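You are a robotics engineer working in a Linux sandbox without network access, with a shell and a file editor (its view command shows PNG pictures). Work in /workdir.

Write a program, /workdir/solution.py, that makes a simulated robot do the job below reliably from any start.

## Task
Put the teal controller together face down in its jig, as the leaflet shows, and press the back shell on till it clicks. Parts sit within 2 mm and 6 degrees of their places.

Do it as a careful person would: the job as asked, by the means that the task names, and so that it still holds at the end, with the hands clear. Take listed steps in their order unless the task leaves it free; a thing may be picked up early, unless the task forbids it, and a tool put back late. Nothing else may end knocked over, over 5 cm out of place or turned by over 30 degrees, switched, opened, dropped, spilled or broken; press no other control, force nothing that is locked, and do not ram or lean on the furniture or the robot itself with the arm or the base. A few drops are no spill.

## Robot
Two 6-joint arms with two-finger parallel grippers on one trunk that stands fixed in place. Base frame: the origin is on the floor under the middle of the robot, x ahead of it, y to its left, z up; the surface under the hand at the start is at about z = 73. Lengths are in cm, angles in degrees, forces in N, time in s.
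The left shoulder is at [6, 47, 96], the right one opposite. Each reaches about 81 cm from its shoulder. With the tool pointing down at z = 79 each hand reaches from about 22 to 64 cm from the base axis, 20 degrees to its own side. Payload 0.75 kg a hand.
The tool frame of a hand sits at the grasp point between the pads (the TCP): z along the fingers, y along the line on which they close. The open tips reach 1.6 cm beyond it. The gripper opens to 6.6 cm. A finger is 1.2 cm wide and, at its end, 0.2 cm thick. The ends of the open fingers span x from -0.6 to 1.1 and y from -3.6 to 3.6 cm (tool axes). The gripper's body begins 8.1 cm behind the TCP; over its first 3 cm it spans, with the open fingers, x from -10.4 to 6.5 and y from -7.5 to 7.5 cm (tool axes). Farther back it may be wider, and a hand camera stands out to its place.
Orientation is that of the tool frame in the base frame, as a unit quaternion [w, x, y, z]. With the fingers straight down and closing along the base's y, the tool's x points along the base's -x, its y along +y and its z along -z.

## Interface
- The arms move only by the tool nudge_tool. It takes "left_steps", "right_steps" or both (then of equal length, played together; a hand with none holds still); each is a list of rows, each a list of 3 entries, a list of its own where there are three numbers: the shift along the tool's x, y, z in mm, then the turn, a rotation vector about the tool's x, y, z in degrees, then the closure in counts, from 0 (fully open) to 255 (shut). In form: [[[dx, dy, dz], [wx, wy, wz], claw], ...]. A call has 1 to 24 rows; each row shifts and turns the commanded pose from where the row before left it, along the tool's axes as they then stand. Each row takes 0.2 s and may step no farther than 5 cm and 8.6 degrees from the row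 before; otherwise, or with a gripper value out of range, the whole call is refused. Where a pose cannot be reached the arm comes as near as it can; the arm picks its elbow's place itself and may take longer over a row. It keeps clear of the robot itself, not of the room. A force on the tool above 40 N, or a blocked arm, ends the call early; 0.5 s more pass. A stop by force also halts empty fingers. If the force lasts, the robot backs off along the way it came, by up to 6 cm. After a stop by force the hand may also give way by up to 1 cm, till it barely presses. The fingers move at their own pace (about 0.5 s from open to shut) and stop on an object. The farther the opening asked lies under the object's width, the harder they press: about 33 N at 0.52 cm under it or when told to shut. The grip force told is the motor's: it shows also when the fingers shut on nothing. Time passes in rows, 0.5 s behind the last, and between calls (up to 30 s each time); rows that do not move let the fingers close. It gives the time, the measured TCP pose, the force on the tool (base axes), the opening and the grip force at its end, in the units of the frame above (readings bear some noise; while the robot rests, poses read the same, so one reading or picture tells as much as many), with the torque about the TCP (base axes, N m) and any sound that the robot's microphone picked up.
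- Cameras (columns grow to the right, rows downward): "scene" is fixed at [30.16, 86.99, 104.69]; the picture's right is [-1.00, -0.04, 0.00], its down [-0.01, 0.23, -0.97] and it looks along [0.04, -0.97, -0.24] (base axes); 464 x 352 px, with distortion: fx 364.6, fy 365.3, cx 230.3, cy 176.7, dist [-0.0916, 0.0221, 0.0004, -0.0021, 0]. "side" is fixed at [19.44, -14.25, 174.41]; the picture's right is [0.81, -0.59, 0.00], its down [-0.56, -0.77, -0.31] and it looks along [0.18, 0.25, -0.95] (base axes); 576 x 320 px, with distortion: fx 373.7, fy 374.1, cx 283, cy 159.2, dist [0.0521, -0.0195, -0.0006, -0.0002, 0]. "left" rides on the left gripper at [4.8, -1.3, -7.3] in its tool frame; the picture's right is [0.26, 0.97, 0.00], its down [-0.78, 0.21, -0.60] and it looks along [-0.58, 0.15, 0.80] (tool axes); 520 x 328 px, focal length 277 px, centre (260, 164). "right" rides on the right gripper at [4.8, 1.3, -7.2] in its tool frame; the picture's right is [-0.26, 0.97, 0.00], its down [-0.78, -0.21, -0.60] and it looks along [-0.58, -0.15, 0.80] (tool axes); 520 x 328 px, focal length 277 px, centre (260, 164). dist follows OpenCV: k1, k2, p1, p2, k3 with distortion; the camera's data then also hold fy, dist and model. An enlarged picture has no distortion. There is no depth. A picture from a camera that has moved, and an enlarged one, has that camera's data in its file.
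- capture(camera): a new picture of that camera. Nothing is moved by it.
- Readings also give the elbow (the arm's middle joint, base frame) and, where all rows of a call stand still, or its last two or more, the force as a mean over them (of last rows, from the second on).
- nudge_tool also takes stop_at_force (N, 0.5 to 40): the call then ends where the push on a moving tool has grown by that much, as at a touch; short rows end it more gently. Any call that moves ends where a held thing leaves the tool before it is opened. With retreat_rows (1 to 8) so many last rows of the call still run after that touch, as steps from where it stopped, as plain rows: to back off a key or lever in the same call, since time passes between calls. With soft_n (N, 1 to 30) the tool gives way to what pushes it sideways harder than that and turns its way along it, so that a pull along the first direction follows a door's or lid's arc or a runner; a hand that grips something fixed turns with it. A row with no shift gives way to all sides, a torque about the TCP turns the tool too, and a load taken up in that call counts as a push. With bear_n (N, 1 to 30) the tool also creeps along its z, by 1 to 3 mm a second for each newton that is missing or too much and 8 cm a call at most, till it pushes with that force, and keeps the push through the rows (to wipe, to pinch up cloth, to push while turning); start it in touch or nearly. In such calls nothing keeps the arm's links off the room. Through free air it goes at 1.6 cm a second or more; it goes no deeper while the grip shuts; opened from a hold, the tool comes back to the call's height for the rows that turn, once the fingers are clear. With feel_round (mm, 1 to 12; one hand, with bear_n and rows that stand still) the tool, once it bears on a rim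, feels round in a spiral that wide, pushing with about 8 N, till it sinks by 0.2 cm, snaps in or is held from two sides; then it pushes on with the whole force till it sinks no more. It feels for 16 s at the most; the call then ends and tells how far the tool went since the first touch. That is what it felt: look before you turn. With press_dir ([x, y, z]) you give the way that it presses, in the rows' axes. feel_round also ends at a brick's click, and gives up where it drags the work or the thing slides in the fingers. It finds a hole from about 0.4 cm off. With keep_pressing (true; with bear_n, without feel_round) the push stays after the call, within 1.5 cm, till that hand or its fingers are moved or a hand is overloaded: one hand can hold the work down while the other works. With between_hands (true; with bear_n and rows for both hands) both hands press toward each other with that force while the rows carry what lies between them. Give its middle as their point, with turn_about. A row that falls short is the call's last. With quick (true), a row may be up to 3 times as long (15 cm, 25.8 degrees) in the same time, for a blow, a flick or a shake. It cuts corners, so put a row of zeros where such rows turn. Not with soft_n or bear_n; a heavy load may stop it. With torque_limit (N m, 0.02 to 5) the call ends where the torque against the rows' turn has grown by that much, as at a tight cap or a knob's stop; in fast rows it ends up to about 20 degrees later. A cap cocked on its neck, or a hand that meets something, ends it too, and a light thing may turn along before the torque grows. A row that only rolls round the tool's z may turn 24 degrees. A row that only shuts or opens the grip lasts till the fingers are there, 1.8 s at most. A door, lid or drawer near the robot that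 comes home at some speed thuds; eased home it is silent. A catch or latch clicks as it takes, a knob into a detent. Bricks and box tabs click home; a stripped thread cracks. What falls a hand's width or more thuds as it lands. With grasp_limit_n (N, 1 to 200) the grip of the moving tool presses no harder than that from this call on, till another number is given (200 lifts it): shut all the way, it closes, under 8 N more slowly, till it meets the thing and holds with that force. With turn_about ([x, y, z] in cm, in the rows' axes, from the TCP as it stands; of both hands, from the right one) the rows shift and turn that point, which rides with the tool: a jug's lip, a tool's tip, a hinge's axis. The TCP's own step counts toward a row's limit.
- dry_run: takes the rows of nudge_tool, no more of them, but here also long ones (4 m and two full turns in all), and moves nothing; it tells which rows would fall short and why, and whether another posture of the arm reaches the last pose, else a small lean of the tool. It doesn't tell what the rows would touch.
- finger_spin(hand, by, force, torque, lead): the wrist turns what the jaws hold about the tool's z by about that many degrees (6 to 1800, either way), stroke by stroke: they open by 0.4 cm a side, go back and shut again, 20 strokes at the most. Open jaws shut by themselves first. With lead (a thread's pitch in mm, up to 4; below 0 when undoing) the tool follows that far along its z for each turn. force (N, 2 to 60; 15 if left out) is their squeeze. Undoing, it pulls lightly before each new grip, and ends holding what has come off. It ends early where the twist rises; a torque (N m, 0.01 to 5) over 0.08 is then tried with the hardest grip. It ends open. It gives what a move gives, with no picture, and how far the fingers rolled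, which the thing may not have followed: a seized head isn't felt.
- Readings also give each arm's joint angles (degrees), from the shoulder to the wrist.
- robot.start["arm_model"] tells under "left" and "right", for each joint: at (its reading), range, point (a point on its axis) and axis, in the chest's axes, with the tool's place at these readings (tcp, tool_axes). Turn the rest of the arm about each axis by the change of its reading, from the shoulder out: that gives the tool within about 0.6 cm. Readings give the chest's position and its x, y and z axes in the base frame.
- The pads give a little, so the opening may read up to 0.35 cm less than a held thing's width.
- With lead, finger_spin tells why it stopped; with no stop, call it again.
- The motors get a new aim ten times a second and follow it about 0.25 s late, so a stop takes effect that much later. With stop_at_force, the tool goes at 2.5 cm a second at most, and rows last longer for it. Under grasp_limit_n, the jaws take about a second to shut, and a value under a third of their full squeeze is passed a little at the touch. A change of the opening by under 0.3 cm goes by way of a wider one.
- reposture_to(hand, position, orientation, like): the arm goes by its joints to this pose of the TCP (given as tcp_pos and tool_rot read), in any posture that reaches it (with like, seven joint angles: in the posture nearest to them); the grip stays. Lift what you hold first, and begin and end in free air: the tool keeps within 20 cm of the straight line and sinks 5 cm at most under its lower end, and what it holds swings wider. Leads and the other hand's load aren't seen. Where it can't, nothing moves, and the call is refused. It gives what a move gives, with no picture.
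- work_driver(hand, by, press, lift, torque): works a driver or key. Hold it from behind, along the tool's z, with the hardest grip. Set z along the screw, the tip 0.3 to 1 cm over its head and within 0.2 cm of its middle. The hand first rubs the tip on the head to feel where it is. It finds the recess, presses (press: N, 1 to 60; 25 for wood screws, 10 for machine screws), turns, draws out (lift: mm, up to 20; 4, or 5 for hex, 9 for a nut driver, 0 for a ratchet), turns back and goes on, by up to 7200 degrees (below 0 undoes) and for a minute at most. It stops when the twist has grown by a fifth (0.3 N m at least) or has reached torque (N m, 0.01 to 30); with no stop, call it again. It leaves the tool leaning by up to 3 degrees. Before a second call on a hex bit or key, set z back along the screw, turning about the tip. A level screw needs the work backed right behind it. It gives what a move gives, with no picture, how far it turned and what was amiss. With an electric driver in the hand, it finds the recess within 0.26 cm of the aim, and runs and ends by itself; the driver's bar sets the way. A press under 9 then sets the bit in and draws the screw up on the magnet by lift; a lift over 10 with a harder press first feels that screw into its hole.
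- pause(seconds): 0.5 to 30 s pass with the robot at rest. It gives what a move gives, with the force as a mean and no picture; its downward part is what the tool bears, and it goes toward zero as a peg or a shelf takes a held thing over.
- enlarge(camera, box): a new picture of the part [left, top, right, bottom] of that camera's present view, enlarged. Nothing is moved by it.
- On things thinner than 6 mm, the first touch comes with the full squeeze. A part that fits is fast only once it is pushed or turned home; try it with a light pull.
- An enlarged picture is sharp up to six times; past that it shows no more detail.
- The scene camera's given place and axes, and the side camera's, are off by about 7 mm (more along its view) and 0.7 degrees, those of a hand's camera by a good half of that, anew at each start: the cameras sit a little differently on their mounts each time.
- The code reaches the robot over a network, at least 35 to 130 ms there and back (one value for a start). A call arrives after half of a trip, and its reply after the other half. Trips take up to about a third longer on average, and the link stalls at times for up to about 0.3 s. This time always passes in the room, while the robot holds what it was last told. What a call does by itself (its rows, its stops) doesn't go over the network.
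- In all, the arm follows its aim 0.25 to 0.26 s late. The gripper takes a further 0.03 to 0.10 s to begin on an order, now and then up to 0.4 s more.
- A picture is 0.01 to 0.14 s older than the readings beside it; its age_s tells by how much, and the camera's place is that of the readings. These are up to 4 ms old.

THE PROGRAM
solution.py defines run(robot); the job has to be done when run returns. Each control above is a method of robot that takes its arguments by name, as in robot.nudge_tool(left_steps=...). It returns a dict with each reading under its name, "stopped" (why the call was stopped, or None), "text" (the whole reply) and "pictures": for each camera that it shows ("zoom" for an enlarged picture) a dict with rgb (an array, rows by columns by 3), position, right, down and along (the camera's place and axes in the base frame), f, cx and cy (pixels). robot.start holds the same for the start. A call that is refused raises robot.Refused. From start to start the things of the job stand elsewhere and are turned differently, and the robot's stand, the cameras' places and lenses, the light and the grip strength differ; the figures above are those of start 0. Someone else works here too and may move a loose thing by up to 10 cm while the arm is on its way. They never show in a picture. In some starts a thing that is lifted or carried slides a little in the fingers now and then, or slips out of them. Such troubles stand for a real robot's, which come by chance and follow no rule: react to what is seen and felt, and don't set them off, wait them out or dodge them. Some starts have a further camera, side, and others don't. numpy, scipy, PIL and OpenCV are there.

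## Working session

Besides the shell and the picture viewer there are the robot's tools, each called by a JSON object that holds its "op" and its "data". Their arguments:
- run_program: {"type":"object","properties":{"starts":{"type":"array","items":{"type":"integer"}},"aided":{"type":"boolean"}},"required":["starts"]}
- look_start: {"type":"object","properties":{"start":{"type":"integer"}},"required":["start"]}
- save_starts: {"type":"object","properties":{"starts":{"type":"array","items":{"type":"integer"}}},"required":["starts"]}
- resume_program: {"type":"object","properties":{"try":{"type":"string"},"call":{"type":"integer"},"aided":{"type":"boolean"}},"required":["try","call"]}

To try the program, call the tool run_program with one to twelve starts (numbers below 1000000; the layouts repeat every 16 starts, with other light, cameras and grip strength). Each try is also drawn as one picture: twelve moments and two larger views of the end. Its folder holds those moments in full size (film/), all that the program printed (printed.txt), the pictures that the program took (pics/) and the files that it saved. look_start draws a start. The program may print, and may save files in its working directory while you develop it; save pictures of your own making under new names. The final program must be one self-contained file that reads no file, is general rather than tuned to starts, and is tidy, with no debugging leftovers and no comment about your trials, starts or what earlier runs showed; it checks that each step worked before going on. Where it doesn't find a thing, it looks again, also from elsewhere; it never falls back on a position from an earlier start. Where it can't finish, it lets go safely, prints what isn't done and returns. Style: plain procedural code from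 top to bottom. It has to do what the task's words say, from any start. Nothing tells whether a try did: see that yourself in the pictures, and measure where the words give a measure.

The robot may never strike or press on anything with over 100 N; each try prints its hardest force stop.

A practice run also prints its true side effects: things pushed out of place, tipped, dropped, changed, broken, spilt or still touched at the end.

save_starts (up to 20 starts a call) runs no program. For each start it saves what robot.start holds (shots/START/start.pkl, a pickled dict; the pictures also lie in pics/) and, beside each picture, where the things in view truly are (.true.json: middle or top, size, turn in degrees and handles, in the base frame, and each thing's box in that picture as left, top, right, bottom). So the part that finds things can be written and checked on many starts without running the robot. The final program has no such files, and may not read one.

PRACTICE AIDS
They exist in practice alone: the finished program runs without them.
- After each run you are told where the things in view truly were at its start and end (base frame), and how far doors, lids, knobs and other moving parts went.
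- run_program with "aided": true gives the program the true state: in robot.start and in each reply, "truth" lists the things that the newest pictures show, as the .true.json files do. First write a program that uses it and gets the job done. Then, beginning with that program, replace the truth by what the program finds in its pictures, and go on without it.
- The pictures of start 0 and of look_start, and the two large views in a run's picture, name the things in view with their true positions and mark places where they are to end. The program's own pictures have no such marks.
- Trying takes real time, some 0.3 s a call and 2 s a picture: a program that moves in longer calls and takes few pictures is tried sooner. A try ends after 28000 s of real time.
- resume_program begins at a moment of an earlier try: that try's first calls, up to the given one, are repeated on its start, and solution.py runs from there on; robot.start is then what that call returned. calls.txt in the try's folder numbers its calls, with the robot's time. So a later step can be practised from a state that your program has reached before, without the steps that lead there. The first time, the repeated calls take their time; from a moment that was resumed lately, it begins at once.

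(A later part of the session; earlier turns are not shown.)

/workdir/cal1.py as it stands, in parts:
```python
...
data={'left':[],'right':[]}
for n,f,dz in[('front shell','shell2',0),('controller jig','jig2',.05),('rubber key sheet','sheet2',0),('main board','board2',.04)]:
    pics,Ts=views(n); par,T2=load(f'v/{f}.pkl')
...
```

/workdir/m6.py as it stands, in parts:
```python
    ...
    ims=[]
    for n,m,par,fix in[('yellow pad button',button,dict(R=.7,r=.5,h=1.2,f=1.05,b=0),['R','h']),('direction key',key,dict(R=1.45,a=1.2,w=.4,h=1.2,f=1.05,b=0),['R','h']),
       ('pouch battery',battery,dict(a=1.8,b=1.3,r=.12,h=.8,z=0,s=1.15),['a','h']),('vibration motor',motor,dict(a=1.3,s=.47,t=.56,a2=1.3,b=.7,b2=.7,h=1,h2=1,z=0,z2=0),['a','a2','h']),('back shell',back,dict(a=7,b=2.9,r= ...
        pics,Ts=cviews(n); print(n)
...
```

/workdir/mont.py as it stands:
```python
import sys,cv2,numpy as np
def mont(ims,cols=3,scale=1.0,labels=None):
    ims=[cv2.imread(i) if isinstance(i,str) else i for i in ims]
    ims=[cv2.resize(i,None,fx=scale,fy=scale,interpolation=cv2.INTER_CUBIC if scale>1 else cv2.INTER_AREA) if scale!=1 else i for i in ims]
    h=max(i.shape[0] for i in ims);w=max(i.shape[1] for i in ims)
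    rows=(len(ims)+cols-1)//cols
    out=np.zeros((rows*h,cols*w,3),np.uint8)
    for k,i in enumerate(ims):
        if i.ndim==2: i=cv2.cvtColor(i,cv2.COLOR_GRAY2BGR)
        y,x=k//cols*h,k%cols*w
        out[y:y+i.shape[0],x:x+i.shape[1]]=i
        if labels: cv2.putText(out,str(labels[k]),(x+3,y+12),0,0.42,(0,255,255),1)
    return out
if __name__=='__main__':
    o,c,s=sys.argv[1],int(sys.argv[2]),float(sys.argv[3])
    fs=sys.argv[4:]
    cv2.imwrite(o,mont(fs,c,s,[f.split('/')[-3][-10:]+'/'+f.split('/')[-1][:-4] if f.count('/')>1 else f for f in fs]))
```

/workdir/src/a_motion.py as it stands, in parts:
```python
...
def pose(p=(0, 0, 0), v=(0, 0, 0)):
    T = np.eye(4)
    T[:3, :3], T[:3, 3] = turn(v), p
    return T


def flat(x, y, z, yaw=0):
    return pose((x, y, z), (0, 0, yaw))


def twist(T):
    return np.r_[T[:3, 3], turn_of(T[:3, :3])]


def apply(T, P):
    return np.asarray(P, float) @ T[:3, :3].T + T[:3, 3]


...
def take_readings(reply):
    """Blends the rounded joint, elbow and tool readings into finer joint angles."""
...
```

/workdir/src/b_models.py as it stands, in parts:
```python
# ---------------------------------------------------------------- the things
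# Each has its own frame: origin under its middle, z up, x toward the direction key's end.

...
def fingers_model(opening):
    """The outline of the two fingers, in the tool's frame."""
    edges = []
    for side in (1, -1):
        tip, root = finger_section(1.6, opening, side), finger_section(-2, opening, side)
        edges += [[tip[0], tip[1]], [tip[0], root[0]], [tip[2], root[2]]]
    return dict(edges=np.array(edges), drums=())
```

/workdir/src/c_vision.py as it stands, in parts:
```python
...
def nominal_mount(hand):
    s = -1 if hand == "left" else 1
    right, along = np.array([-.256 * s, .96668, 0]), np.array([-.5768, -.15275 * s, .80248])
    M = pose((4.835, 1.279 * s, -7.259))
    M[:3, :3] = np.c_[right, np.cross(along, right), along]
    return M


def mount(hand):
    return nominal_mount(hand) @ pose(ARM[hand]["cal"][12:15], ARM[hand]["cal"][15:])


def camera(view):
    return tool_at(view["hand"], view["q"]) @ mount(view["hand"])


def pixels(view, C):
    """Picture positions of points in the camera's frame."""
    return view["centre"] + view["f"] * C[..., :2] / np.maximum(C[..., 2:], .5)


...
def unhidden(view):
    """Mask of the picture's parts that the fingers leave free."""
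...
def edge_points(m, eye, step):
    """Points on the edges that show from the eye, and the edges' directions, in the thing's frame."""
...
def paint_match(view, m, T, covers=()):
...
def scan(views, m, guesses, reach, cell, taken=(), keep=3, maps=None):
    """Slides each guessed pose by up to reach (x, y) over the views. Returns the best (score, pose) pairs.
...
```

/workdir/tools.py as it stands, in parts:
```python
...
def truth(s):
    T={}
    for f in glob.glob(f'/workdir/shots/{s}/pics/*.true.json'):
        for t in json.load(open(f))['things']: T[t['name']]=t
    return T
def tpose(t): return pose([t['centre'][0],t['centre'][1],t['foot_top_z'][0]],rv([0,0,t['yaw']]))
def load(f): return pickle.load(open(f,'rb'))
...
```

View /workdir/start0/pics/000_side.png

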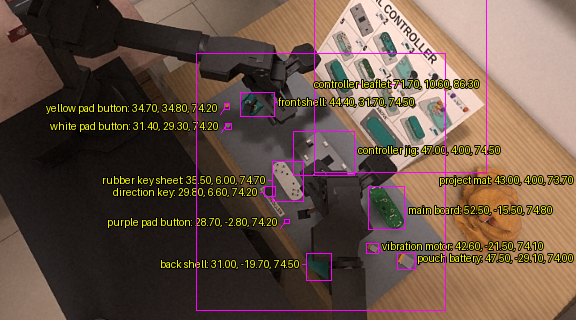

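View /workdir/start0/pics/000_scene.png

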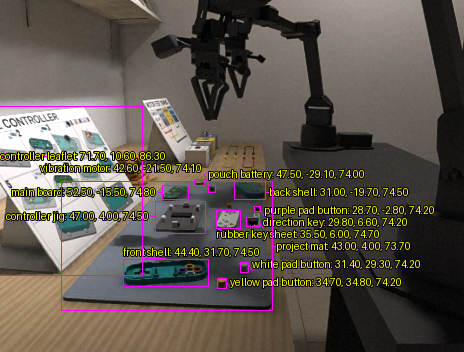

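```bash
cd /workdir; cat > lib.py <<'E'
import glob,pickle,json,time,os,sys
for _f in sorted(glob.glob('/workdir/src/[a-y]_*.py')): exec(compile(open(_f).read(),_f,'exec'))
from mont import mont
TRUE={'controller jig':'jig','front shell':'front','main board':'board','rubber key sheet':'sheet','back shell':'back','pouch battery':'battery','vibration motor':'motor','direction key':'key',
 **{c+' pad button':c for c in RINGS}}
def load(f): return pickle.load(open(f,'rb'))
def true_pose(t): return flat(t['centre'][0],t['centre'][1],t['foot_top_z'][0],t['yaw'])
def truth(s):
    T={}
    for f in glob.glob(f'/workdir/shots/{s}/pics/*.true.json'):
        for t in json.load(open(f))['things']:
            if t['name'] in TRUE: T[TRUE[t['name']]]=true_pose(t)
    return T
def draw(view,items,scale=1,dim=True):
    im=np.clip(view['image'],0,255).astype('u1')[...,::-1].copy()
    if dim: im[view['free']==0]=(im[view['free']==0]*.6+[0,0,50]).astype('u1')
    im=cv2.resize(im,None,fx=scale,fy=scale,interpolation=cv2.INTER_CUBIC)
    for m,T,col in items:
        m=MODEL[m] if isinstance(m,str) else m
        P,_=edge_points(m,inv(T)[:3,3],max(4*norm(T[:3,3])/view['f']/scale,.02))
        for u in pixels(view,apply(T,P))*scale:
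            if 0<=u[0]<im.shape[1] and 0<=u[1]<im.shape[0]: im[int(u[1]),int(u[0])]=col
    return im
E
python3 - <<'E'
from lib import *
d=load('runs/006_start4/front_shell_0z.pkl'); print({k:(v if k!='rgb' else v.shape) for k,v in d.items()})
d=load('runs/007_start4/f_left_0w.pkl'); print({k:(v if k!='rgb' else v.shape) for k,v in d.items()})
X,MM=load('v/calx.pkl'); print(X['left'][:18].round(2),X['right'][:18].round(2)); print(twist(inv(nominal_mount('left'))@MM['left']),twist(inv(nominal_mount('right'))@MM['right']))
M=load('v/M.pkl'); print({h:twist(inv(nominal_mount(h))@M[h]).round(2) for h in M})
E
ls runs/006_start4/*.pkl | sed 's/.*\///;s/_[0-9]*[wz].pkl//' | sort | uniq -c; ls runs/007_start4/*.pkl
```

```text
{'position': array([36.64, 13.58, 92.08]), 'right': array([ 0.5026,  0.864 , -0.0276]), 'down': array([ 0.6536, -0.3589,  0.6663]), 'along': array([ 0.5658, -0.3529, -0.7452]), 'f': 464.1, 'cx': 256.6, 'cy': 275.1, 'age_s': 0.048, 'rgb': (328, 520, 3), 'name': 'front_shell_0z', 'read': {'stopped': None, 'time_s': 5.1, 'left_tcp_pos': [41.49, 10.41, 85.39], 'left_tool_rot': [0.043, 0.381, 0.924, -0.019], 'left_ft_force': [-0.3, 0.1, 1.9], 'left_wrist_torque': [0.15, 0.1, 0.0], 'left_opening': 6.6, 'left_finger_force': 0.0, 'left_joint angles': [45.8, 34.0, 0.0, 80.2, 0.2, 60.5, 0.9], 'left_elbow': [21.1, 31.41, 117.61], 'right_tcp_pos': [28.1, -39.8, 101.95], 'right_tool_rot': [0.002, 0.001, 1.0, 0.003], 'right_ft_force': [4.5, 2.3, 0.7], 'right_wrist_torque': [0.02, -0.13, -0.01], 'right_opening': 6.6, 'right_finger_force': 0.1, 'right_joint angles': [17.9, -23.7, 0.0, 121.2, 0.2, 82.2, 17.9], 'right_elbow': [-0.3, -49.01, 125.9], "left joints allow a turn about the tool's z of": [170.0, -170.0], 'chest position': [-0.0, -0.01, 96.0], 'chest axes': [[1.0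, 0.0, 0.0], [0.0, 1.0, 0.0], [0.0, 0.0, 1.0]]}, 'truth': [{'name': 'controller jig', 'centre': [47.0, -6.0, 74.5], 'size': [17.6, 9.2, 1.9], 'yaw': -90.0, 'tilt': 0, 'foot_top_z': [73.6, 75.5]}, {'name': 'front shell', 'centre': [44.0, 8.9, 74.5], 'size': [14.0, 5.8, 1.9], 'yaw': 4.0, 'tilt': 0, 'foot_top_z': [73.6, 75.5]}, {'name': 'orange pad button', 'centre': [38.2, 25.4, 74.2], 'size': [1.4, 1.4, 1.2], 'yaw': -31.0, 'tilt': 0, 'foot_top_z': [73.6, 74.8]}, {'name': 'white pad button', 'centre': [31.8, 26.8, 74.2], 'size': [1.4, 1.4, 1.2], 'yaw': -180.0, 'tilt': 0, 'foot_top_z': [73.6, 74.8]}, {'name': 'purple pad button', 'centre': [28.7, -3.7, 74.2], 'size': [1.4, 1.4, 1.2], 'yaw': -15.0, 'tilt': 0, 'foot_top_z': [73.6, 74.8]}, {'name': 'yellow pad button', 'centre': [34.7, 18.2, 74.2], 'size': [1.4, 1.4, 1.2], 'yaw': -51.0, 'tilt': 0, 'foot_top_z': [73.6, 74.8]}, {'name': 'direction key', 'centre': [32.6, 10.1, 74.2], 'size': [2.9, 2.9, 1.2], 'yaw': -94.0, 'tilt': 0, 'foot_top_z': [73.6, 74.8]}, {'name': 'rubber key sheet', 'centre': [35.5, -4.0, 74.7], 'size': [12.0, 4.4, 0.4], 'yaw': -94.0, 'tilt': 0, 'foot_top_z': [74.5, 74.9]}, {'name': 'main board', 'centre': [52.5, -25.5, 74.8], 'size': [12.6, 4.8, 0.5], 'yaw': -97.0, 'tilt': 0, 'foot_top_z': [74.5, 75.0]}, {'name': 'pouch battery', 'centre': [46.8, -38.3, 74.0], 'size': [3.6, 2.6, 0.8], 'yaw': -2.0, 'tilt': 0, 'foot_top_z': [73.6, 74.4]}, {'name': 'vibration motor', 'centre': [51.3, -36.6, 74.1], 'size': [2.6, 1.4, 1.0], 'yaw': 57.0, 'tilt': 0, 'foot_top_z': [73.6, 74.6]}, {'name': 'back shell', 'centre': [30.6, -26.0, 74.5], 'size': [14.0, 5.8, 1.7], 'yaw': 124.0, 'tilt': 0, 'foot_top_z': [73.6, 75.3]}, {'name': 'project mat', 'centre': [43.0, -6.0, 73.7], 'size': [72.0, 32.0, 1.5], 'yaw': -90.0, 'tilt': 0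, 'foot_top_z': [73.0, 74.5]}, {'name': 'controller leaflet', 'centre': [69.6, -0.2, 86.3], 'size': [42.0, 19.3, 26.5], 'yaw': -90.0, 'tilt': 0, 'foot_top_z': [73.0, 99.5]}], 'box': [np.float64(107.0707634018207), np.float64(0.0), np.float64(416.873394980768), np.float64(195.17565789473682)]}
{'position': array([ 40.48,   6.99, 101.49]), 'right': array([-0.2339,  0.9663, -0.1072]), 'down': array([0.4555, 0.2063, 0.8659]), 'along': array([ 0.859 ,  0.1537, -0.4885]), 'f': 276.7, 'cx': 260.0, 'cy': 164.0, 'age_s': 0.042, 'rgb': (328, 520, 3), 'name': 'f_left_0w', 'read': {'stopped': None, 'time_s': 15.6, 'left_tcp_pos': [47.95, 8.12, 96.93], 'left_tool_rot': [0.213, -0.002, 0.977, 0.0], 'left_ft_force': [-1.9, 3.0, 0.8], 'left_mean force': [-2.22, 2.83, -0.1], 'left_wrist_torque': [-0.02, 0.11, 0.0], 'left_opening': 6.56, 'left_finger_force': 0.1, 'left_joint angles': [49.2, 33.6, 0.0, 61.5, -19.7, 69.5, 53.8], 'left_elbow': [20.1, 30.7, 117.7], 'right_tcp_pos': [28.05, -39.81, 101.89], 'right_tool_rot': [0.001, 0.002, 1.0, 0.003], 'right_ft_force': [1.3, 1.3, 0.3], 'right_mean force': [2.2, 1.25, 0.13], 'right_wrist_torque': [-0.01, -0.05, 0.0], 'right_opening': 6.6, 'right_finger_force': 0.2, 'right_joint angles': [17.9, -23.7, 0.0, 121.3, 0.2, 82.2, 17.9], 'right_elbow': [-0.3, -48.98, 125.88], "left joints allow a turn about the tool's z of": [220.0, -120.0], 'chest position': [-0.0, -0.01, 96.0], 'chest axes': [[1.0, 0.0, 0.0], [0.0, 1.0, 0.0], [0.0, 0.0, 1.0]]}, 'truth': [{'name': 'controller jig', 'centre': [47.0, -6.0, 74.5], 'size': [17.6, 9.2, 1.9], 'yaw': -90.0, 'tilt': 0, 'foot_top_z': [73.6, 75.5]}, {'name': 'front shell', 'centre': [44.0, 8.9, 74.5], 'size': [14.0, 5.8, 1.9], 'yaw': 4.0, 'tilt': 0, 'foot_top_z': [73.6, 75.5]}, {'name': 'orange pad button', 'centre':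 [38.2, 25.4, 74.2], 'size': [1.4, 1.4, 1.2], 'yaw': -31.0, 'tilt': 0, 'foot_top_z': [73.6, 74.8]}, {'name': 'white pad button', 'centre': [31.8, 26.8, 74.2], 'size': [1.4, 1.4, 1.2], 'yaw': -180.0, 'tilt': 0, 'foot_top_z': [73.6, 74.8]}, {'name': 'purple pad button', 'centre': [28.7, -3.7, 74.2], 'size': [1.4, 1.4, 1.2], 'yaw': -15.0, 'tilt': 0, 'foot_top_z': [73.6, 74.8]}, {'name': 'yellow pad button', 'centre': [34.7, 18.2, 74.2], 'size': [1.4, 1.4, 1.2], 'yaw': -51.0, 'tilt': 0, 'foot_top_z': [73.6, 74.8]}, {'name': 'direction key', 'centre': [32.6, 10.1, 74.2], 'size': [2.9, 2.9, 1.2], 'yaw': -94.0, 'tilt': 0, 'foot_top_z': [73.6, 74.8]}, {'name': 'rubber key sheet', 'centre': [35.5, -4.0, 74.7], 'size': [12.0, 4.4, 0.4], 'yaw': -94.0, 'tilt': 0, 'foot_top_z': [74.5, 74.9]}, {'name': 'main board', 'centre': [52.5, -25.5, 74.8], 'size': [12.6, 4.8, 0.5], 'yaw': -97.0, 'tilt': 0, 'foot_top_z': [74.5, 75.0]}, {'name': 'pouch battery', 'centre': [46.8, -38.3, 74.0], 'size': [3.6, 2.6, 0.8], 'yaw': -2.0, 'tilt': 0, 'foot_top_z': [73.6, 74.4]}, {'name': 'vibration motor', 'centre': [51.3, -36.6, 74.1], 'size': [2.6, 1.4, 1.0], 'yaw': 57.0, 'tilt': 0, 'foot_top_z': [73.6, 74.6]}, {'name': 'back shell', 'centre': [30.6, -26.0, 74.5], 'size': [14.0, 5.8, 1.7], 'yaw': 124.0, 'tilt': 0, 'foot_top_z': [73.6, 75.3]}, {'name': 'controller leaflet', 'centre': [69.6, -0.2, 86.3], 'size': [42.0, 19.3, 26.5], 'yaw': -90.0, 'tilt': 0, 'foot_top_z': [73.0, 99.5]}, {'name': 'project mat', 'centre': [43.0, -6.0, 73.7], 'size': [72.0, 32.0, 1.5], 'yaw': -90.0, 'tilt': 0, 'foot_top_z': [73.0, 74.5]}], 'box': None}
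[-0.8   0.08 -0.43  2.09  0.74 -1.57 -0.17 -0.03 -0.08 -0.27  0.21  0.2
  0.1  -0.24  0.3  -0.25  0.06  0.11] [ 0.7  -0.28 -0.12 -2.88 -0.43 -0.39 -0.22  0.26 -0.09 -0.1   0.36  0.18
  0.25 -0.07 -0.37  0.04  0.37  0.21]
[-0.02125168 -0.02244487  0.00461206  0.00691396 -0.14551502  0.05015198] [ 0.00771679 -0.02454832  0.02033244 -0.12680747 -0.02539196  0.13664854]
{'left': array([ 0.06, -0.25,  0.3 , -0.24, -0.09,  0.16]), 'right': array([ 0.24, -0.11, -0.34, -0.09,  0.34,  0.35])}
     20 back_shell
     12 controller_jig
     20 direction_key
     18 front_shell
     20 main_board
     18 pouch_battery
     18 rubber_key_sheet
     20 vibration_motor
     18 yellow_pad_button
runs/007_start4/f_left_0w.pkl
runs/007_start4/f_left_0z.pkl
runs/007_start4/f_left_120w.pkl
runs/007_start4/f_left_120z.pkl
runs/007_start4/f_left_200w.pkl
runs/007_start4/f_left_200z.pkl
runs/007_start4/f_right_0w.pkl
runs/007_start4/f_right_0z.pkl
runs/007_start4/f_right_120w.pkl
runs/007_start4/f_right_120z.pkl
runs/007_start4/f_right_200w.pkl
runs/007_start4/f_right_200z.pkl
```

```bash
cd /workdir; cat >> lib.py <<'E'
def offline(true_cal=True):
    X,MM=load('/workdir/v/calx.pkl')
    for h in HANDS:
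        cal=np.zeros(18)
        if true_cal:
            cal=X[h][:18].copy(); cal[12:]=twist(inv(nominal_mount(h))@MM[h]@pose(cal[12:15],cal[15:]))
        ARM[h]=dict(cal=cal,shifts=[],focal=276.7)
def old_view(f):
    d=load(f); take_readings(d['read'])
    h=min(HANDS,key=lambda h:norm(d['position']-np.array(d['read'][h+'_tcp_pos'])))
    v=dict(hand=h,q=ARM[h]['q'].copy(),opening=ARM[h]['opening'],f=d['f'],centre=np.array([d['cx'],d['cy']]),image=np.array(d['rgb'],np.float32))
    v['free']=unhidden(v); return v
E
cat > t1.py <<'E'
from lib import *
offline(); TR=truth(4)
ims=[]
for h in HANDS:
  for c in (0,120,200):
    v=old_view(f'runs/007_start4/f_{h}_{c}w.pkl'); ims.append(draw(v,[(fingers_model(v['opening']),inv(mount(h)),(0,255,0))]))
cv2.imwrite('v/a.png',mont(ims,3))
E
python3 t1.py
```

```text
(no output)
```

View /workdir/v/a.png

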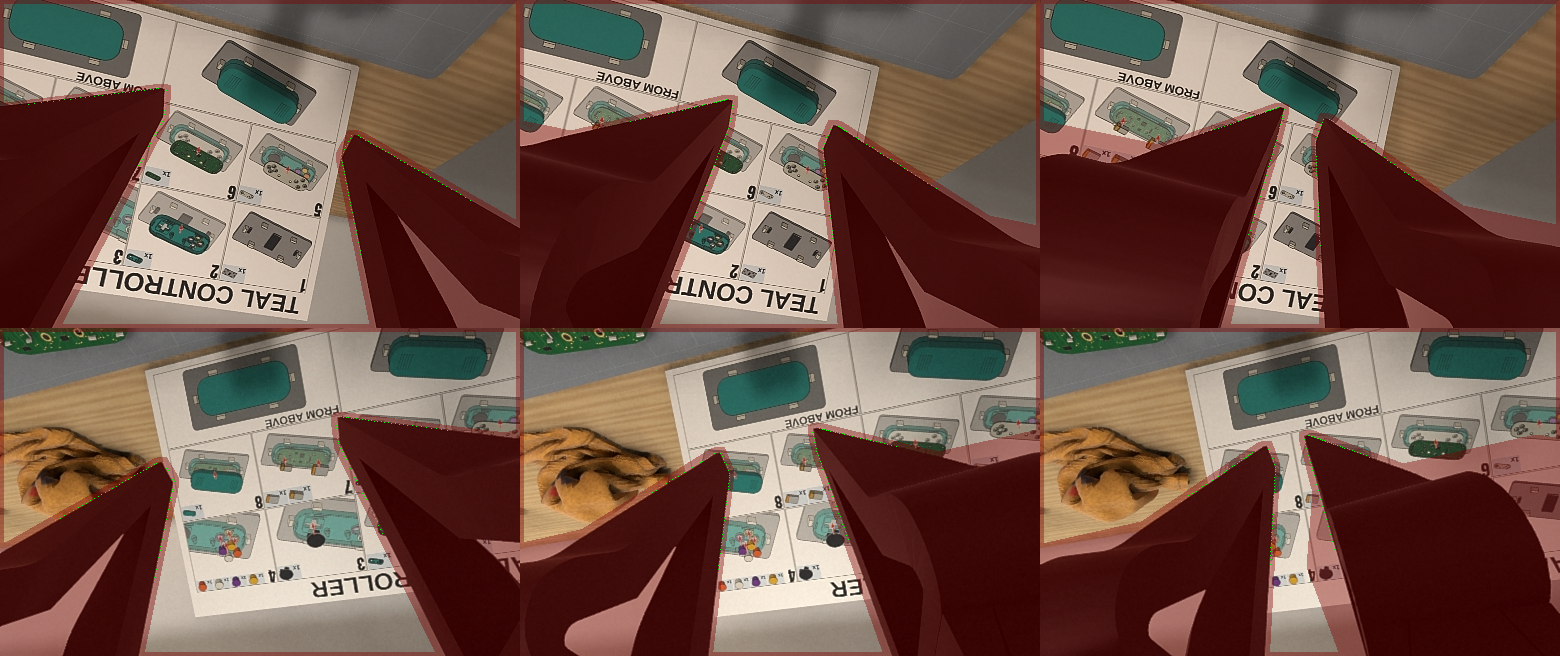

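```bash
cd /workdir; cat > t2.py <<'E'
from lib import *
offline(); TR=truth(4)
rng=np.random.default_rng(0)
for long,name in TRUE.items():
    fs=sorted(glob.glob(f'runs/006_start4/{long.replace(" ","_")}_*z.pkl')); ims=[]
    for f in fs:
        v=old_view(f); cam=camera(v); m=MODEL[name]
        G=TR[name]@flat(*rng.normal(0,.6,2),0,rng.normal(0,5))
        t=time.time()
        found=scan([v],m,[G@flat(0,0,0,a) for a in (np.arange(-15,16,5) if m['period'] else [0])],(2.5,2.5),.15 if m['size'][0]>3 else .08)
        t1=time.time()-t; t=time.time()
        s,G=found[0]
        T,sc,sh,I=fit(v,m,inv(cam)@G,[1,1,.2,1,1,5],.2)
        t2=time.time()-t
        print(name,f[-6:-4],v['hand'],'scan %.2f next %.2f'%(s,found[1][0] if len(found)>1 else 0),twist(inv(TR[name])@G).round(2)[[0,1,5]],'fit %.2f sight %.2f paint %.2f'%(sc,sh,paint_match(v,m,T)),twist(inv(TR[name])@cam@T).round(2),'t %.2f %.2f'%(t1,t2))
        ims.append(draw(v,[(m,T,(0,255,255))]))
    if ims: cv2.imwrite(f'v/fit_{name}.png',mont(ims,4,1))
E
python3 t2.py
```

```text
jig 0z right scan 0.66 next 0.00 [-0.07 -0.08 -1.8 ] fit 0.80 sight 0.83 paint 1.00 [-0.03 -0.    0.01 -0.05  0.21  0.12] t 0.19 0.02
jig 1z right scan 0.71 next 0.00 [0.06 0.13 1.81] fit 0.82 sight 0.89 paint 1.00 [ 0.01  0.03  0.02 -0.05  0.08  0.04] t 0.14 0.03
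jig 2z right scan 0.65 next 0.01 [-0.12 -0.03  1.48] fit 0.83 sight 0.80 paint 0.96 [-0.02  0.    0.    0.19  0.16 -0.  ] t 0.14 0.02
jig 3z right scan 0.71 next 0.00 [-0.01  0.08  0.21] fit 0.83 sight 0.80 paint 0.70 [-0.01 -0.01 -0.01  0.05 -0.05  0.05] t 0.14 0.03
jig 4z right scan 0.74 next 0.02 [-0.05  0.02 -1.23] fit 0.81 sight 0.87 paint 0.92 [ 0.01  0.02  0.   -0.15 -0.05 -0.03] t 0.15 0.03
jig 5z right scan 0.59 next 0.00 [ 0.01  0.12 -1.58] fit 0.83 sight 0.71 paint 0.68 [ 0.02  0.01 -0.05  0.07 -0.15  0.05] t 0.15 0.02
front 0z left scan 0.86 next 0.26 [ 0.06  0.04 -0.64] fit 0.86 sight 0.91 paint 1.00 [-0.02 -0.01  0.    0.15 -0.06 -0.06] t 0.11 0.03
front 1z left scan 0.82 next 0.27 [-0.05  0.11  1.76] fit 0.85 sight 1.00 paint 0.90 [ 0.01  0.01 -0.    0.11  0.03 -0.14] t 0.11 0.03
front 2z left scan 0.86 next 0.27 [-0.07 -0.05  1.28] fit 0.86 sight 0.94 paint 1.00 [-0.01 -0.01 -0.03 -0.19 -0.05 -0.08] t 0.12 0.03
front 3z left scan 0.89 next 0.39 [ 0.07 -0.02  1.1 ] fit 0.86 sight 0.95 paint 1.00 [ 0.02 -0.01 -0.   -0.26 -0.15 -0.09] t 0.11 0.03
front 4z left scan 0.87 next 0.30 [ 0.   -0.02 -0.8 ] fit 0.86 sight 0.93 paint 0.97 [ 0.01  0.   -0.02  0.04  0.03  0.06] t 0.11 0.03
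front 5z left scan 0.75 next 0.26 [0.01 0.   1.78] fit 0.86 sight 0.84 paint 1.00 [-0.02  0.   -0.02 -0.02  0.08 -0.05] t 0.11 0.03
front 6z left scan 0.68 next 0.34 [ 0.07  0.04 -1.08] fit 0.85 sight 0.83 paint 0.85 [ 0.01  0.    0.   -0.04 -0.11  0.03] t 0.11 0.03
front 7z left scan 0.78 next 0.27 [0.06 0.21 2.57] fit 0.75 sight 0.98 paint 1.00 [ 0.    0.06 -0.   -0.48 -0.28  1.14] t 0.12 0.04
front 8z left scan 0.88 next 0.19 [0.03 0.07 1.32] fit 0.86 sight 0.95 paint 1.00 [ 0.   -0.01 -0.01  0.18 -0.09 -0.02] t 0.12 0.04
board 0z right scan 0.77 next 0.38 [-0.08 -0.02 -0.2 ] fit 0.85 sight 0.94 paint 0.86 [-0.01 -0.03 -0.02 -0.01  0.09 -0.03] t 0.10 0.02
board 1z right scan 0.80 next 0.43 [-0.02 -0.1   1.79] fit 0.86 sight 0.93 paint 1.00 [-0.   -0.02 -0.07  0.45 -0.19 -0.2 ] t 0.11 0.03
board 2z right scan 0.85 next 0.41 [ 0.06 -0.21 -1.72] fit 0.86 sight 1.00 paint 0.94 [ 0.02 -0.01 -0.07 -0.05  0.09  0.03] t 0.12 0.03
board 3z right scan 0.77 next 0.43 [0.01 0.03 2.15] fit 0.86 sight 0.94 paint 1.00 [ 0.01 -0.02 -0.04 -0.08 -0.08 -0.05] t 0.12 0.03
board 4z right scan 0.72 next 0.28 [ 0.03 -0.    1.69] fit 0.85 sight 1.00 paint 0.74 [ 0.02  0.   -0.03 -0.32 -0.13  0.  ] t 0.12 0.03
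board 5z right scan 0.69 next 0.39 [-0.06  0.08 -1.3 ] fit 0.85 sight 0.92 paint 0.71 [-0.01  0.03 -0.04  0.17 -0.1  -0.08] t 0.12 0.03
board 6z right scan 0.64 next 0.22 [-0.13  0.07 -1.29] fit 0.85 sight 1.00 paint 0.37 [-0.04 -0.   -0.04 -0.36  0.17  0.1 ] t 0.12 0.03
board 7z right scan 0.64 next 0.27 [-0.02  0.07 -1.83] fit 0.85 sight 0.89 paint 0.66 [-0.03 -0.01 -0.04  0.09  0.24 -0.03] t 0.12 0.03
board 8z right scan 0.85 next 0.42 [-0.09 -0.12 -1.58] fit 0.86 sight 1.00 paint 1.00 [-0.02 -0.04 -0.05  0.19  0.05 -0.12] t 0.12 0.03
board 9z right scan 0.67 next 0.35 [-0.05  0.   -0.89] fit 0.86 sight 0.87 paint 0.47 [-0.02 -0.   -0.01 -0.09  0.3  -0.03] t 0.12 0.03
sheet 0z right scan 0.76 next 0.61 [ 0.08 -0.03 -0.32] fit 0.86 sight 0.95 paint 0.43 [ 0.05 -0.02  0.07  0.02 -0.45 -0.28] t 0.10 0.02
sheet 1z right scan 0.94 next 0.60 [-0.04 -0.01  0.94] fit 0.86 sight 1.00 paint 0.87 [ 0.02 -0.01  0.02 -0.09 -0.08  0.03] t 0.09 0.02
sheet 2z right scan 0.79 next 0.58 [ 0.06 -0.05 -0.46] fit 0.86 sight 0.95 paint 0.41 [ 0.03  0.02  0.03  0.04 -0.18  0.01] t 0.10 0.02
sheet 3z right scan 0.78 next 0.64 [ 0.01 -0.02 -2.09] fit 0.86 sight 0.97 paint 0.52 [-0.01  0.01  0.04 -0.41 -0.32  0.31] t 0.10 0.02
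sheet 4z right scan 0.87 next 0.30 [-0.01  0.09 -1.55] fit 0.87 sight 1.00 paint 0.66 [ 0.    0.02  0.05 -0.13 -0.07  0.01] t 0.11 0.02
sheet 5z right scan 0.69 next 0.58 [ 0.04  0.06 -2.16] fit 0.87 sight 0.96 paint 0.51 [ 0.01  0.02  0.05 -0.1   0.17 -0.01] t 0.11 0.02
sheet 6z right scan 0.68 next 0.39 [0.02 0.03 0.16] fit 0.87 sight 0.92 paint 0.17 [-0.02  0.01  0.03 -0.17  0.25 -0.01] t 0.10 0.02
sheet 7z right scan 0.73 next 0.56 [-0.07 -0.06 -1.71] fit 0.86 sight 0.98 paint 0.43 [ 0.01  0.    0.01 -0.15  0.09  0.06] t 0.11 0.02
sheet 8z right scan 1.01 next 0.65 [ 0.08  0.07 -0.05] fit 0.87 sight 0.96 paint 1.00 [ 0.02 -0.01  0.02  0.04  0.05  0.02] t 0.11 0.02
back 0z right scan 0.93 next 0.59 [ 0.11 -0.06 -0.63] fit 0.85 sight 0.91 paint 1.00 [ 0.02  0.02 -0.01  0.53 -0.38  0.04] t 0.13 0.02
back 1z right scan 0.73 next 0.46 [-0.1   0.03  3.11] fit 0.75 sight 0.93 paint 1.00 [-0.03  0.04 -0.02  0.95 -1.11  1.19] t 0.13 0.02
back 2z right scan 0.82 next 0.46 [-0.02  0.06  2.09] fit 0.74 sight 1.00 paint 1.00 [ 0.    0.07 -0.06  0.17 -0.28  0.96] t 0.13 0.02
back 3z right scan 0.84 next 0.51 [-0.06  0.04  1.01] fit 0.81 sight 0.93 paint 1.00 [ 0.01  0.03 -0.06 -0.13 -0.39  0.24] t 0.12 0.02
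back 4z right scan 0.88 next 0.61 [0.  0.  2.1] fit 0.86 sight 0.87 paint 1.00 [ 0.07  0.01 -0.06  0.74 -0.45 -0.05] t 0.12 0.02
back 5z right scan 0.88 next 0.59 [-0.02  0.09  0.82] fit 0.85 sight 0.86 paint 1.00 [-0.01  0.03 -0.06  0.14 -0.05  0.09] t 0.13 0.01
back 6z right scan 0.82 next 0.46 [-0.07 -0.03  0.38] fit 0.78 sight 0.93 paint 1.00 [ 0.    0.01 -0.03 -0.13  0.27  0.19] t 0.13 0.02
back 7z right scan 0.84 next 0.56 [ 0.1  -0.    1.15] fit 0.85 sight 0.87 paint 1.00 [ 0.02  0.02 -0.02  0.02 -0.15  0.02] t 0.13 0.02
back 8z right scan 0.76 next 0.54 [0.14 0.02 2.16] fit 0.81 sight 0.86 paint 1.00 [ 0.02 -0.01 -0.09  0.05  0.49  0.01] t 0.13 0.02
back 9z right scan 0.81 next 0.55 [0.01 0.04 1.34] fit 0.84 sight 0.78 paint 1.00 [ 0.02  0.05 -0.11 -0.2   0.3   0.03] t 0.11 0.01
battery 0z right scan 1.07 next 0.44 [ 0.   -0.01 -0.07] fit 0.84 sight 1.00 paint 1.00 [ 0.03  0.04  0.    1.   -0.1  -0.41] t 0.15 0.02
battery 1z right scan 0.95 next 0.38 [-0.07  0.02  0.75] fit 0.82 sight 1.00 paint 1.00 [-0.07  0.01  0.01 -0.02  0.35 -0.42] t 0.15 0.03
battery 2z right scan 0.92 next 0.40 [-0.03 -0.01  1.7 ] fit 0.83 sight 1.00 paint 1.00 [-0.04 -0.02  0.03 -0.18  0.27 -0.27] t 0.17 0.04
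battery 3z right scan 0.83 next 0.43 [-0.06  0.05  1.91] fit 0.81 sight 1.00 paint 0.98 [-0.03  0.02  0.01 -0.27 -0.62 -0.35] t 0.16 0.03
battery 4z right scan 1.00 next 0.39 [-0.06  0.02  0.49] fit 0.85 sight 1.00 paint 0.95 [-0.04  0.   -0.03  0.32 -0.11 -0.29] t 0.16 0.03
battery 5z right scan 0.97 next 0.32 [-0.   0.   0.4] fit 0.84 sight 1.00 paint 0.87 [-0.03  0.02 -0.02  0.64 -0.62 -0.36] t 0.18 0.04
battery 6z right scan 0.92 next 0.37 [-0.01  0.06  0.75] fit 0.83 sight 1.00 paint 1.00 [-0.04  0.04  0.    0.74 -0.56 -0.18] t 0.18 0.04
battery 7z right scan 0.86 next 0.41 [-0.07  0.   -2.43] fit 0.84 sight 1.00 paint 1.00 [-0.06  0.07  0.05  0.62  0.45 -0.42] t 0.18 0.03
battery 8z right scan 1.08 next 0.38 [-0.06  0.01 -0.93] fit 0.85 sight 1.00 paint 1.00 [-0.03  0.01 -0.07 -0.91  0.17 -0.3 ] t 0.17 0.03
motor 0z right scan 1.11 next 0.40 [-0.    0.   -1.49] fit 0.86 sight 1.00 paint 1.00 [-0.02 -0.04 -0.07 -4.24  2.19  0.32] t 0.14 0.03
motor 1z right scan 0.81 next 0.38 [-0.05  0.03 -0.92] fit 0.71 sight 1.00 paint 0.79 [-0.01  0.   -0.04 -0.28 -0.12  0.64] t 0.14 0.04
motor 2z right scan 0.85 next 0.42 [-0.07  0.12  2.56] fit 0.75 sight 1.00 paint 0.82 [-0.01  0.01 -0.07 -0.03  0.    0.72] t 0.13 0.03
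motor 3z right scan 1.00 next 0.41 [0.01 0.01 0.33] fit 0.80 sight 1.00 paint 1.00 [-0.09  0.01  0.07 -0.53  0.4   0.14] t 0.13 0.03
motor 4z right scan 0.77 next 0.40 [-0.02  0.04  1.85] fit 0.76 sight 1.00 paint 0.73 [-0.01  0.05 -0.03  0.37  0.25  0.25] t 0.14 0.04
motor 5z right scan 0.95 next 0.44 [-0.01  0.05  2.63] fit 0.84 sight 1.00 paint 0.81 [-0.03  0.04  0.04  0.29  0.6   0.55] t 0.13 0.03
motor 6z right scan 1.05 next 0.41 [-0.06  0.02 -1.2 ] fit 0.78 sight 1.00 paint 1.00 [ 0.02  0.02 -0.01 -0.29 -0.56  0.47] t 0.13 0.03
motor 7z right scan 1.06 next 0.42 [ 0.02  0.04 -1.93] fit 0.84 sight 1.00 paint 1.00 [ 0.04  0.03  0.05  0.29 -0.68  0.63] t 0.13 0.03
motor 8z right scan 0.79 next 0.52 [-0.05  0.07 -2.4 ] fit 0.75 sight 1.00 paint 0.78 [-0.01  0.04 -0.02  0.11 -0.31  0.39] t 0.14 0.03
motor 9z right scan 1.07 next 0.42 [0.02 0.08 1.76] fit 0.81 sight 1.00 paint 1.00 [-0.02  0.03 -0.08 -0.44  1.37  0.49] t 0.12 0.02
key 0z left scan 1.00 next 0.36 [ 0.04 -0.02  3.46] fit 0.85 sight 1.00 paint 1.00 [ 0.06  0.01  0.11 -0.29  0.58  3.24] t 0.15 0.02
key 1z left scan 0.94 next 0.35 [ 0.09  0.01 -1.42] fit 0.75 sight 1.00 paint 1.00 [ 0.06 -0.06  0.12 -0.58 -0.11 -1.96] t 0.15 0.03
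key 2z left scan 0.91 next 0.46 [0.05 0.05 2.07] fit 0.77 sight 1.00 paint 1.00 [-0.1  -0.12  0.16 -0.2   0.09  0.2 ] t 0.15 0.03
key 3z left scan 1.00 next 0.31 [ 0.06 -0.02  1.68] fit 0.79 sight 1.00 paint 1.00 [ 0.11 -0.12  0.13 -0.47 -0.29  1.55] t 0.15 0.02
key 4z left scan 0.99 next 0.19 [ 0.12  0.03 -6.35] fit 0.77 sight 1.00 paint 1.00 [ 0.15  0.01  0.1   0.29 -0.65 -0.4 ] t 0.13 0.03
key 5z left scan 0.59 next 0.17 [6.000e-02 1.000e-02 1.082e+01] fit 0.75 sight 1.00 paint 0.16 [0.05 0.01 0.1  0.25 0.2  9.58] t 0.15 0.02
key 6z left scan 0.97 next 0.38 [0.09 0.02 1.89] fit 0.81 sight 1.00 paint 1.00 [ 0.12  0.06  0.09  0.49  0.24 -0.35] t 0.14 0.02
key 7z left scan 0.92 next 0.37 [ 0.02  0.02 -8.94] fit 0.78 sight 1.00 paint 0.80 [ 0.06  0.05  0.07  0.1   0.08 -5.99] t 0.13 0.02
key 8z left scan 0.55 next 0.42 [ 0.1   0.03 -2.17] fit 0.78 sight 1.00 paint -0.10 [-0.03  0.05  0.11  0.25  0.4  -0.48] t 0.13 0.03
key 9z left scan 0.96 next 0.16 [ 0.05 -0.01  0.66] fit 0.84 sight 1.00 paint 0.73 [ 0.07 -0.01  0.11 -0.61  0.33  1.57] t 0.15 0.02
yellow 0z left scan 1.13 next 0.33 [  0.03  -0.12 -10.08] fit 0.85 sight 1.00 paint 0.73 [  0.03  -0.06   0.07   2.06  -0.15 -11.12] t 0.11 0.02
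yellow 1z left scan 1.07 next 0.18 [ 0.06 -0.06 -2.5 ] fit 0.81 sight 1.00 paint 0.94 [ 0.07 -0.06 -0.04  0.66 -2.24 -0.54] t 0.12 0.02
yellow 2z left scan 1.01 next 0.25 [ 0.04 -0.11 -0.76] fit 0.79 sight 1.00 paint 0.89 [ 0.02 -0.05 -0.05  1.41 -0.42 -0.59] t 0.11 0.02
yellow 3z left scan 1.10 next 0.22 [ 0.01 -0.12 -3.5 ] fit 0.81 sight 1.00 paint 0.99 [-0.03 -0.06 -0.02  1.57  1.71 -2.2 ] t 0.11 0.02
yellow 4z left scan 1.01 next 0.21 [-0.   -0.09  7.95] fit 0.85 sight 1.00 paint 0.30 [-1.00e-02 -1.20e-01  8.00e-02 -1.76e+00  9.10e-01  1.05e+01] t 0.11 0.02
yellow 5z left scan 1.04 next 0.19 [ 0.04 -0.11 -8.84] fit 0.80 sight 1.00 paint 0.88 [-2.000e-02 -1.200e-01  1.000e-02 -1.500e+00  1.590e+00 -1.113e+01] t 0.11 0.02
yellow 6z left scan 0.96 next 0.19 [ 0.03 -0.09 -5.71] fit 0.81 sight 1.00 paint 0.76 [ 0.01 -0.14 -0.05 -2.29  0.37 -8.78] t 0.11 0.02
yellow 7z left scan 0.99 next 0.29 [ 0.03 -0.12  4.27] fit 0.80 sight 1.00 paint 0.62 [ 0.1  -0.18 -0.11 -1.74 -1.79  0.24] t 0.11 0.02
yellow 8z left scan 1.24 next 0.25 [-0.   -0.11  1.  ] fit 0.85 sight 1.00 paint 0.96 [ 0.03 -0.1   0.08 -0.77 -2.29 -0.12] t 0.11 0.02
```

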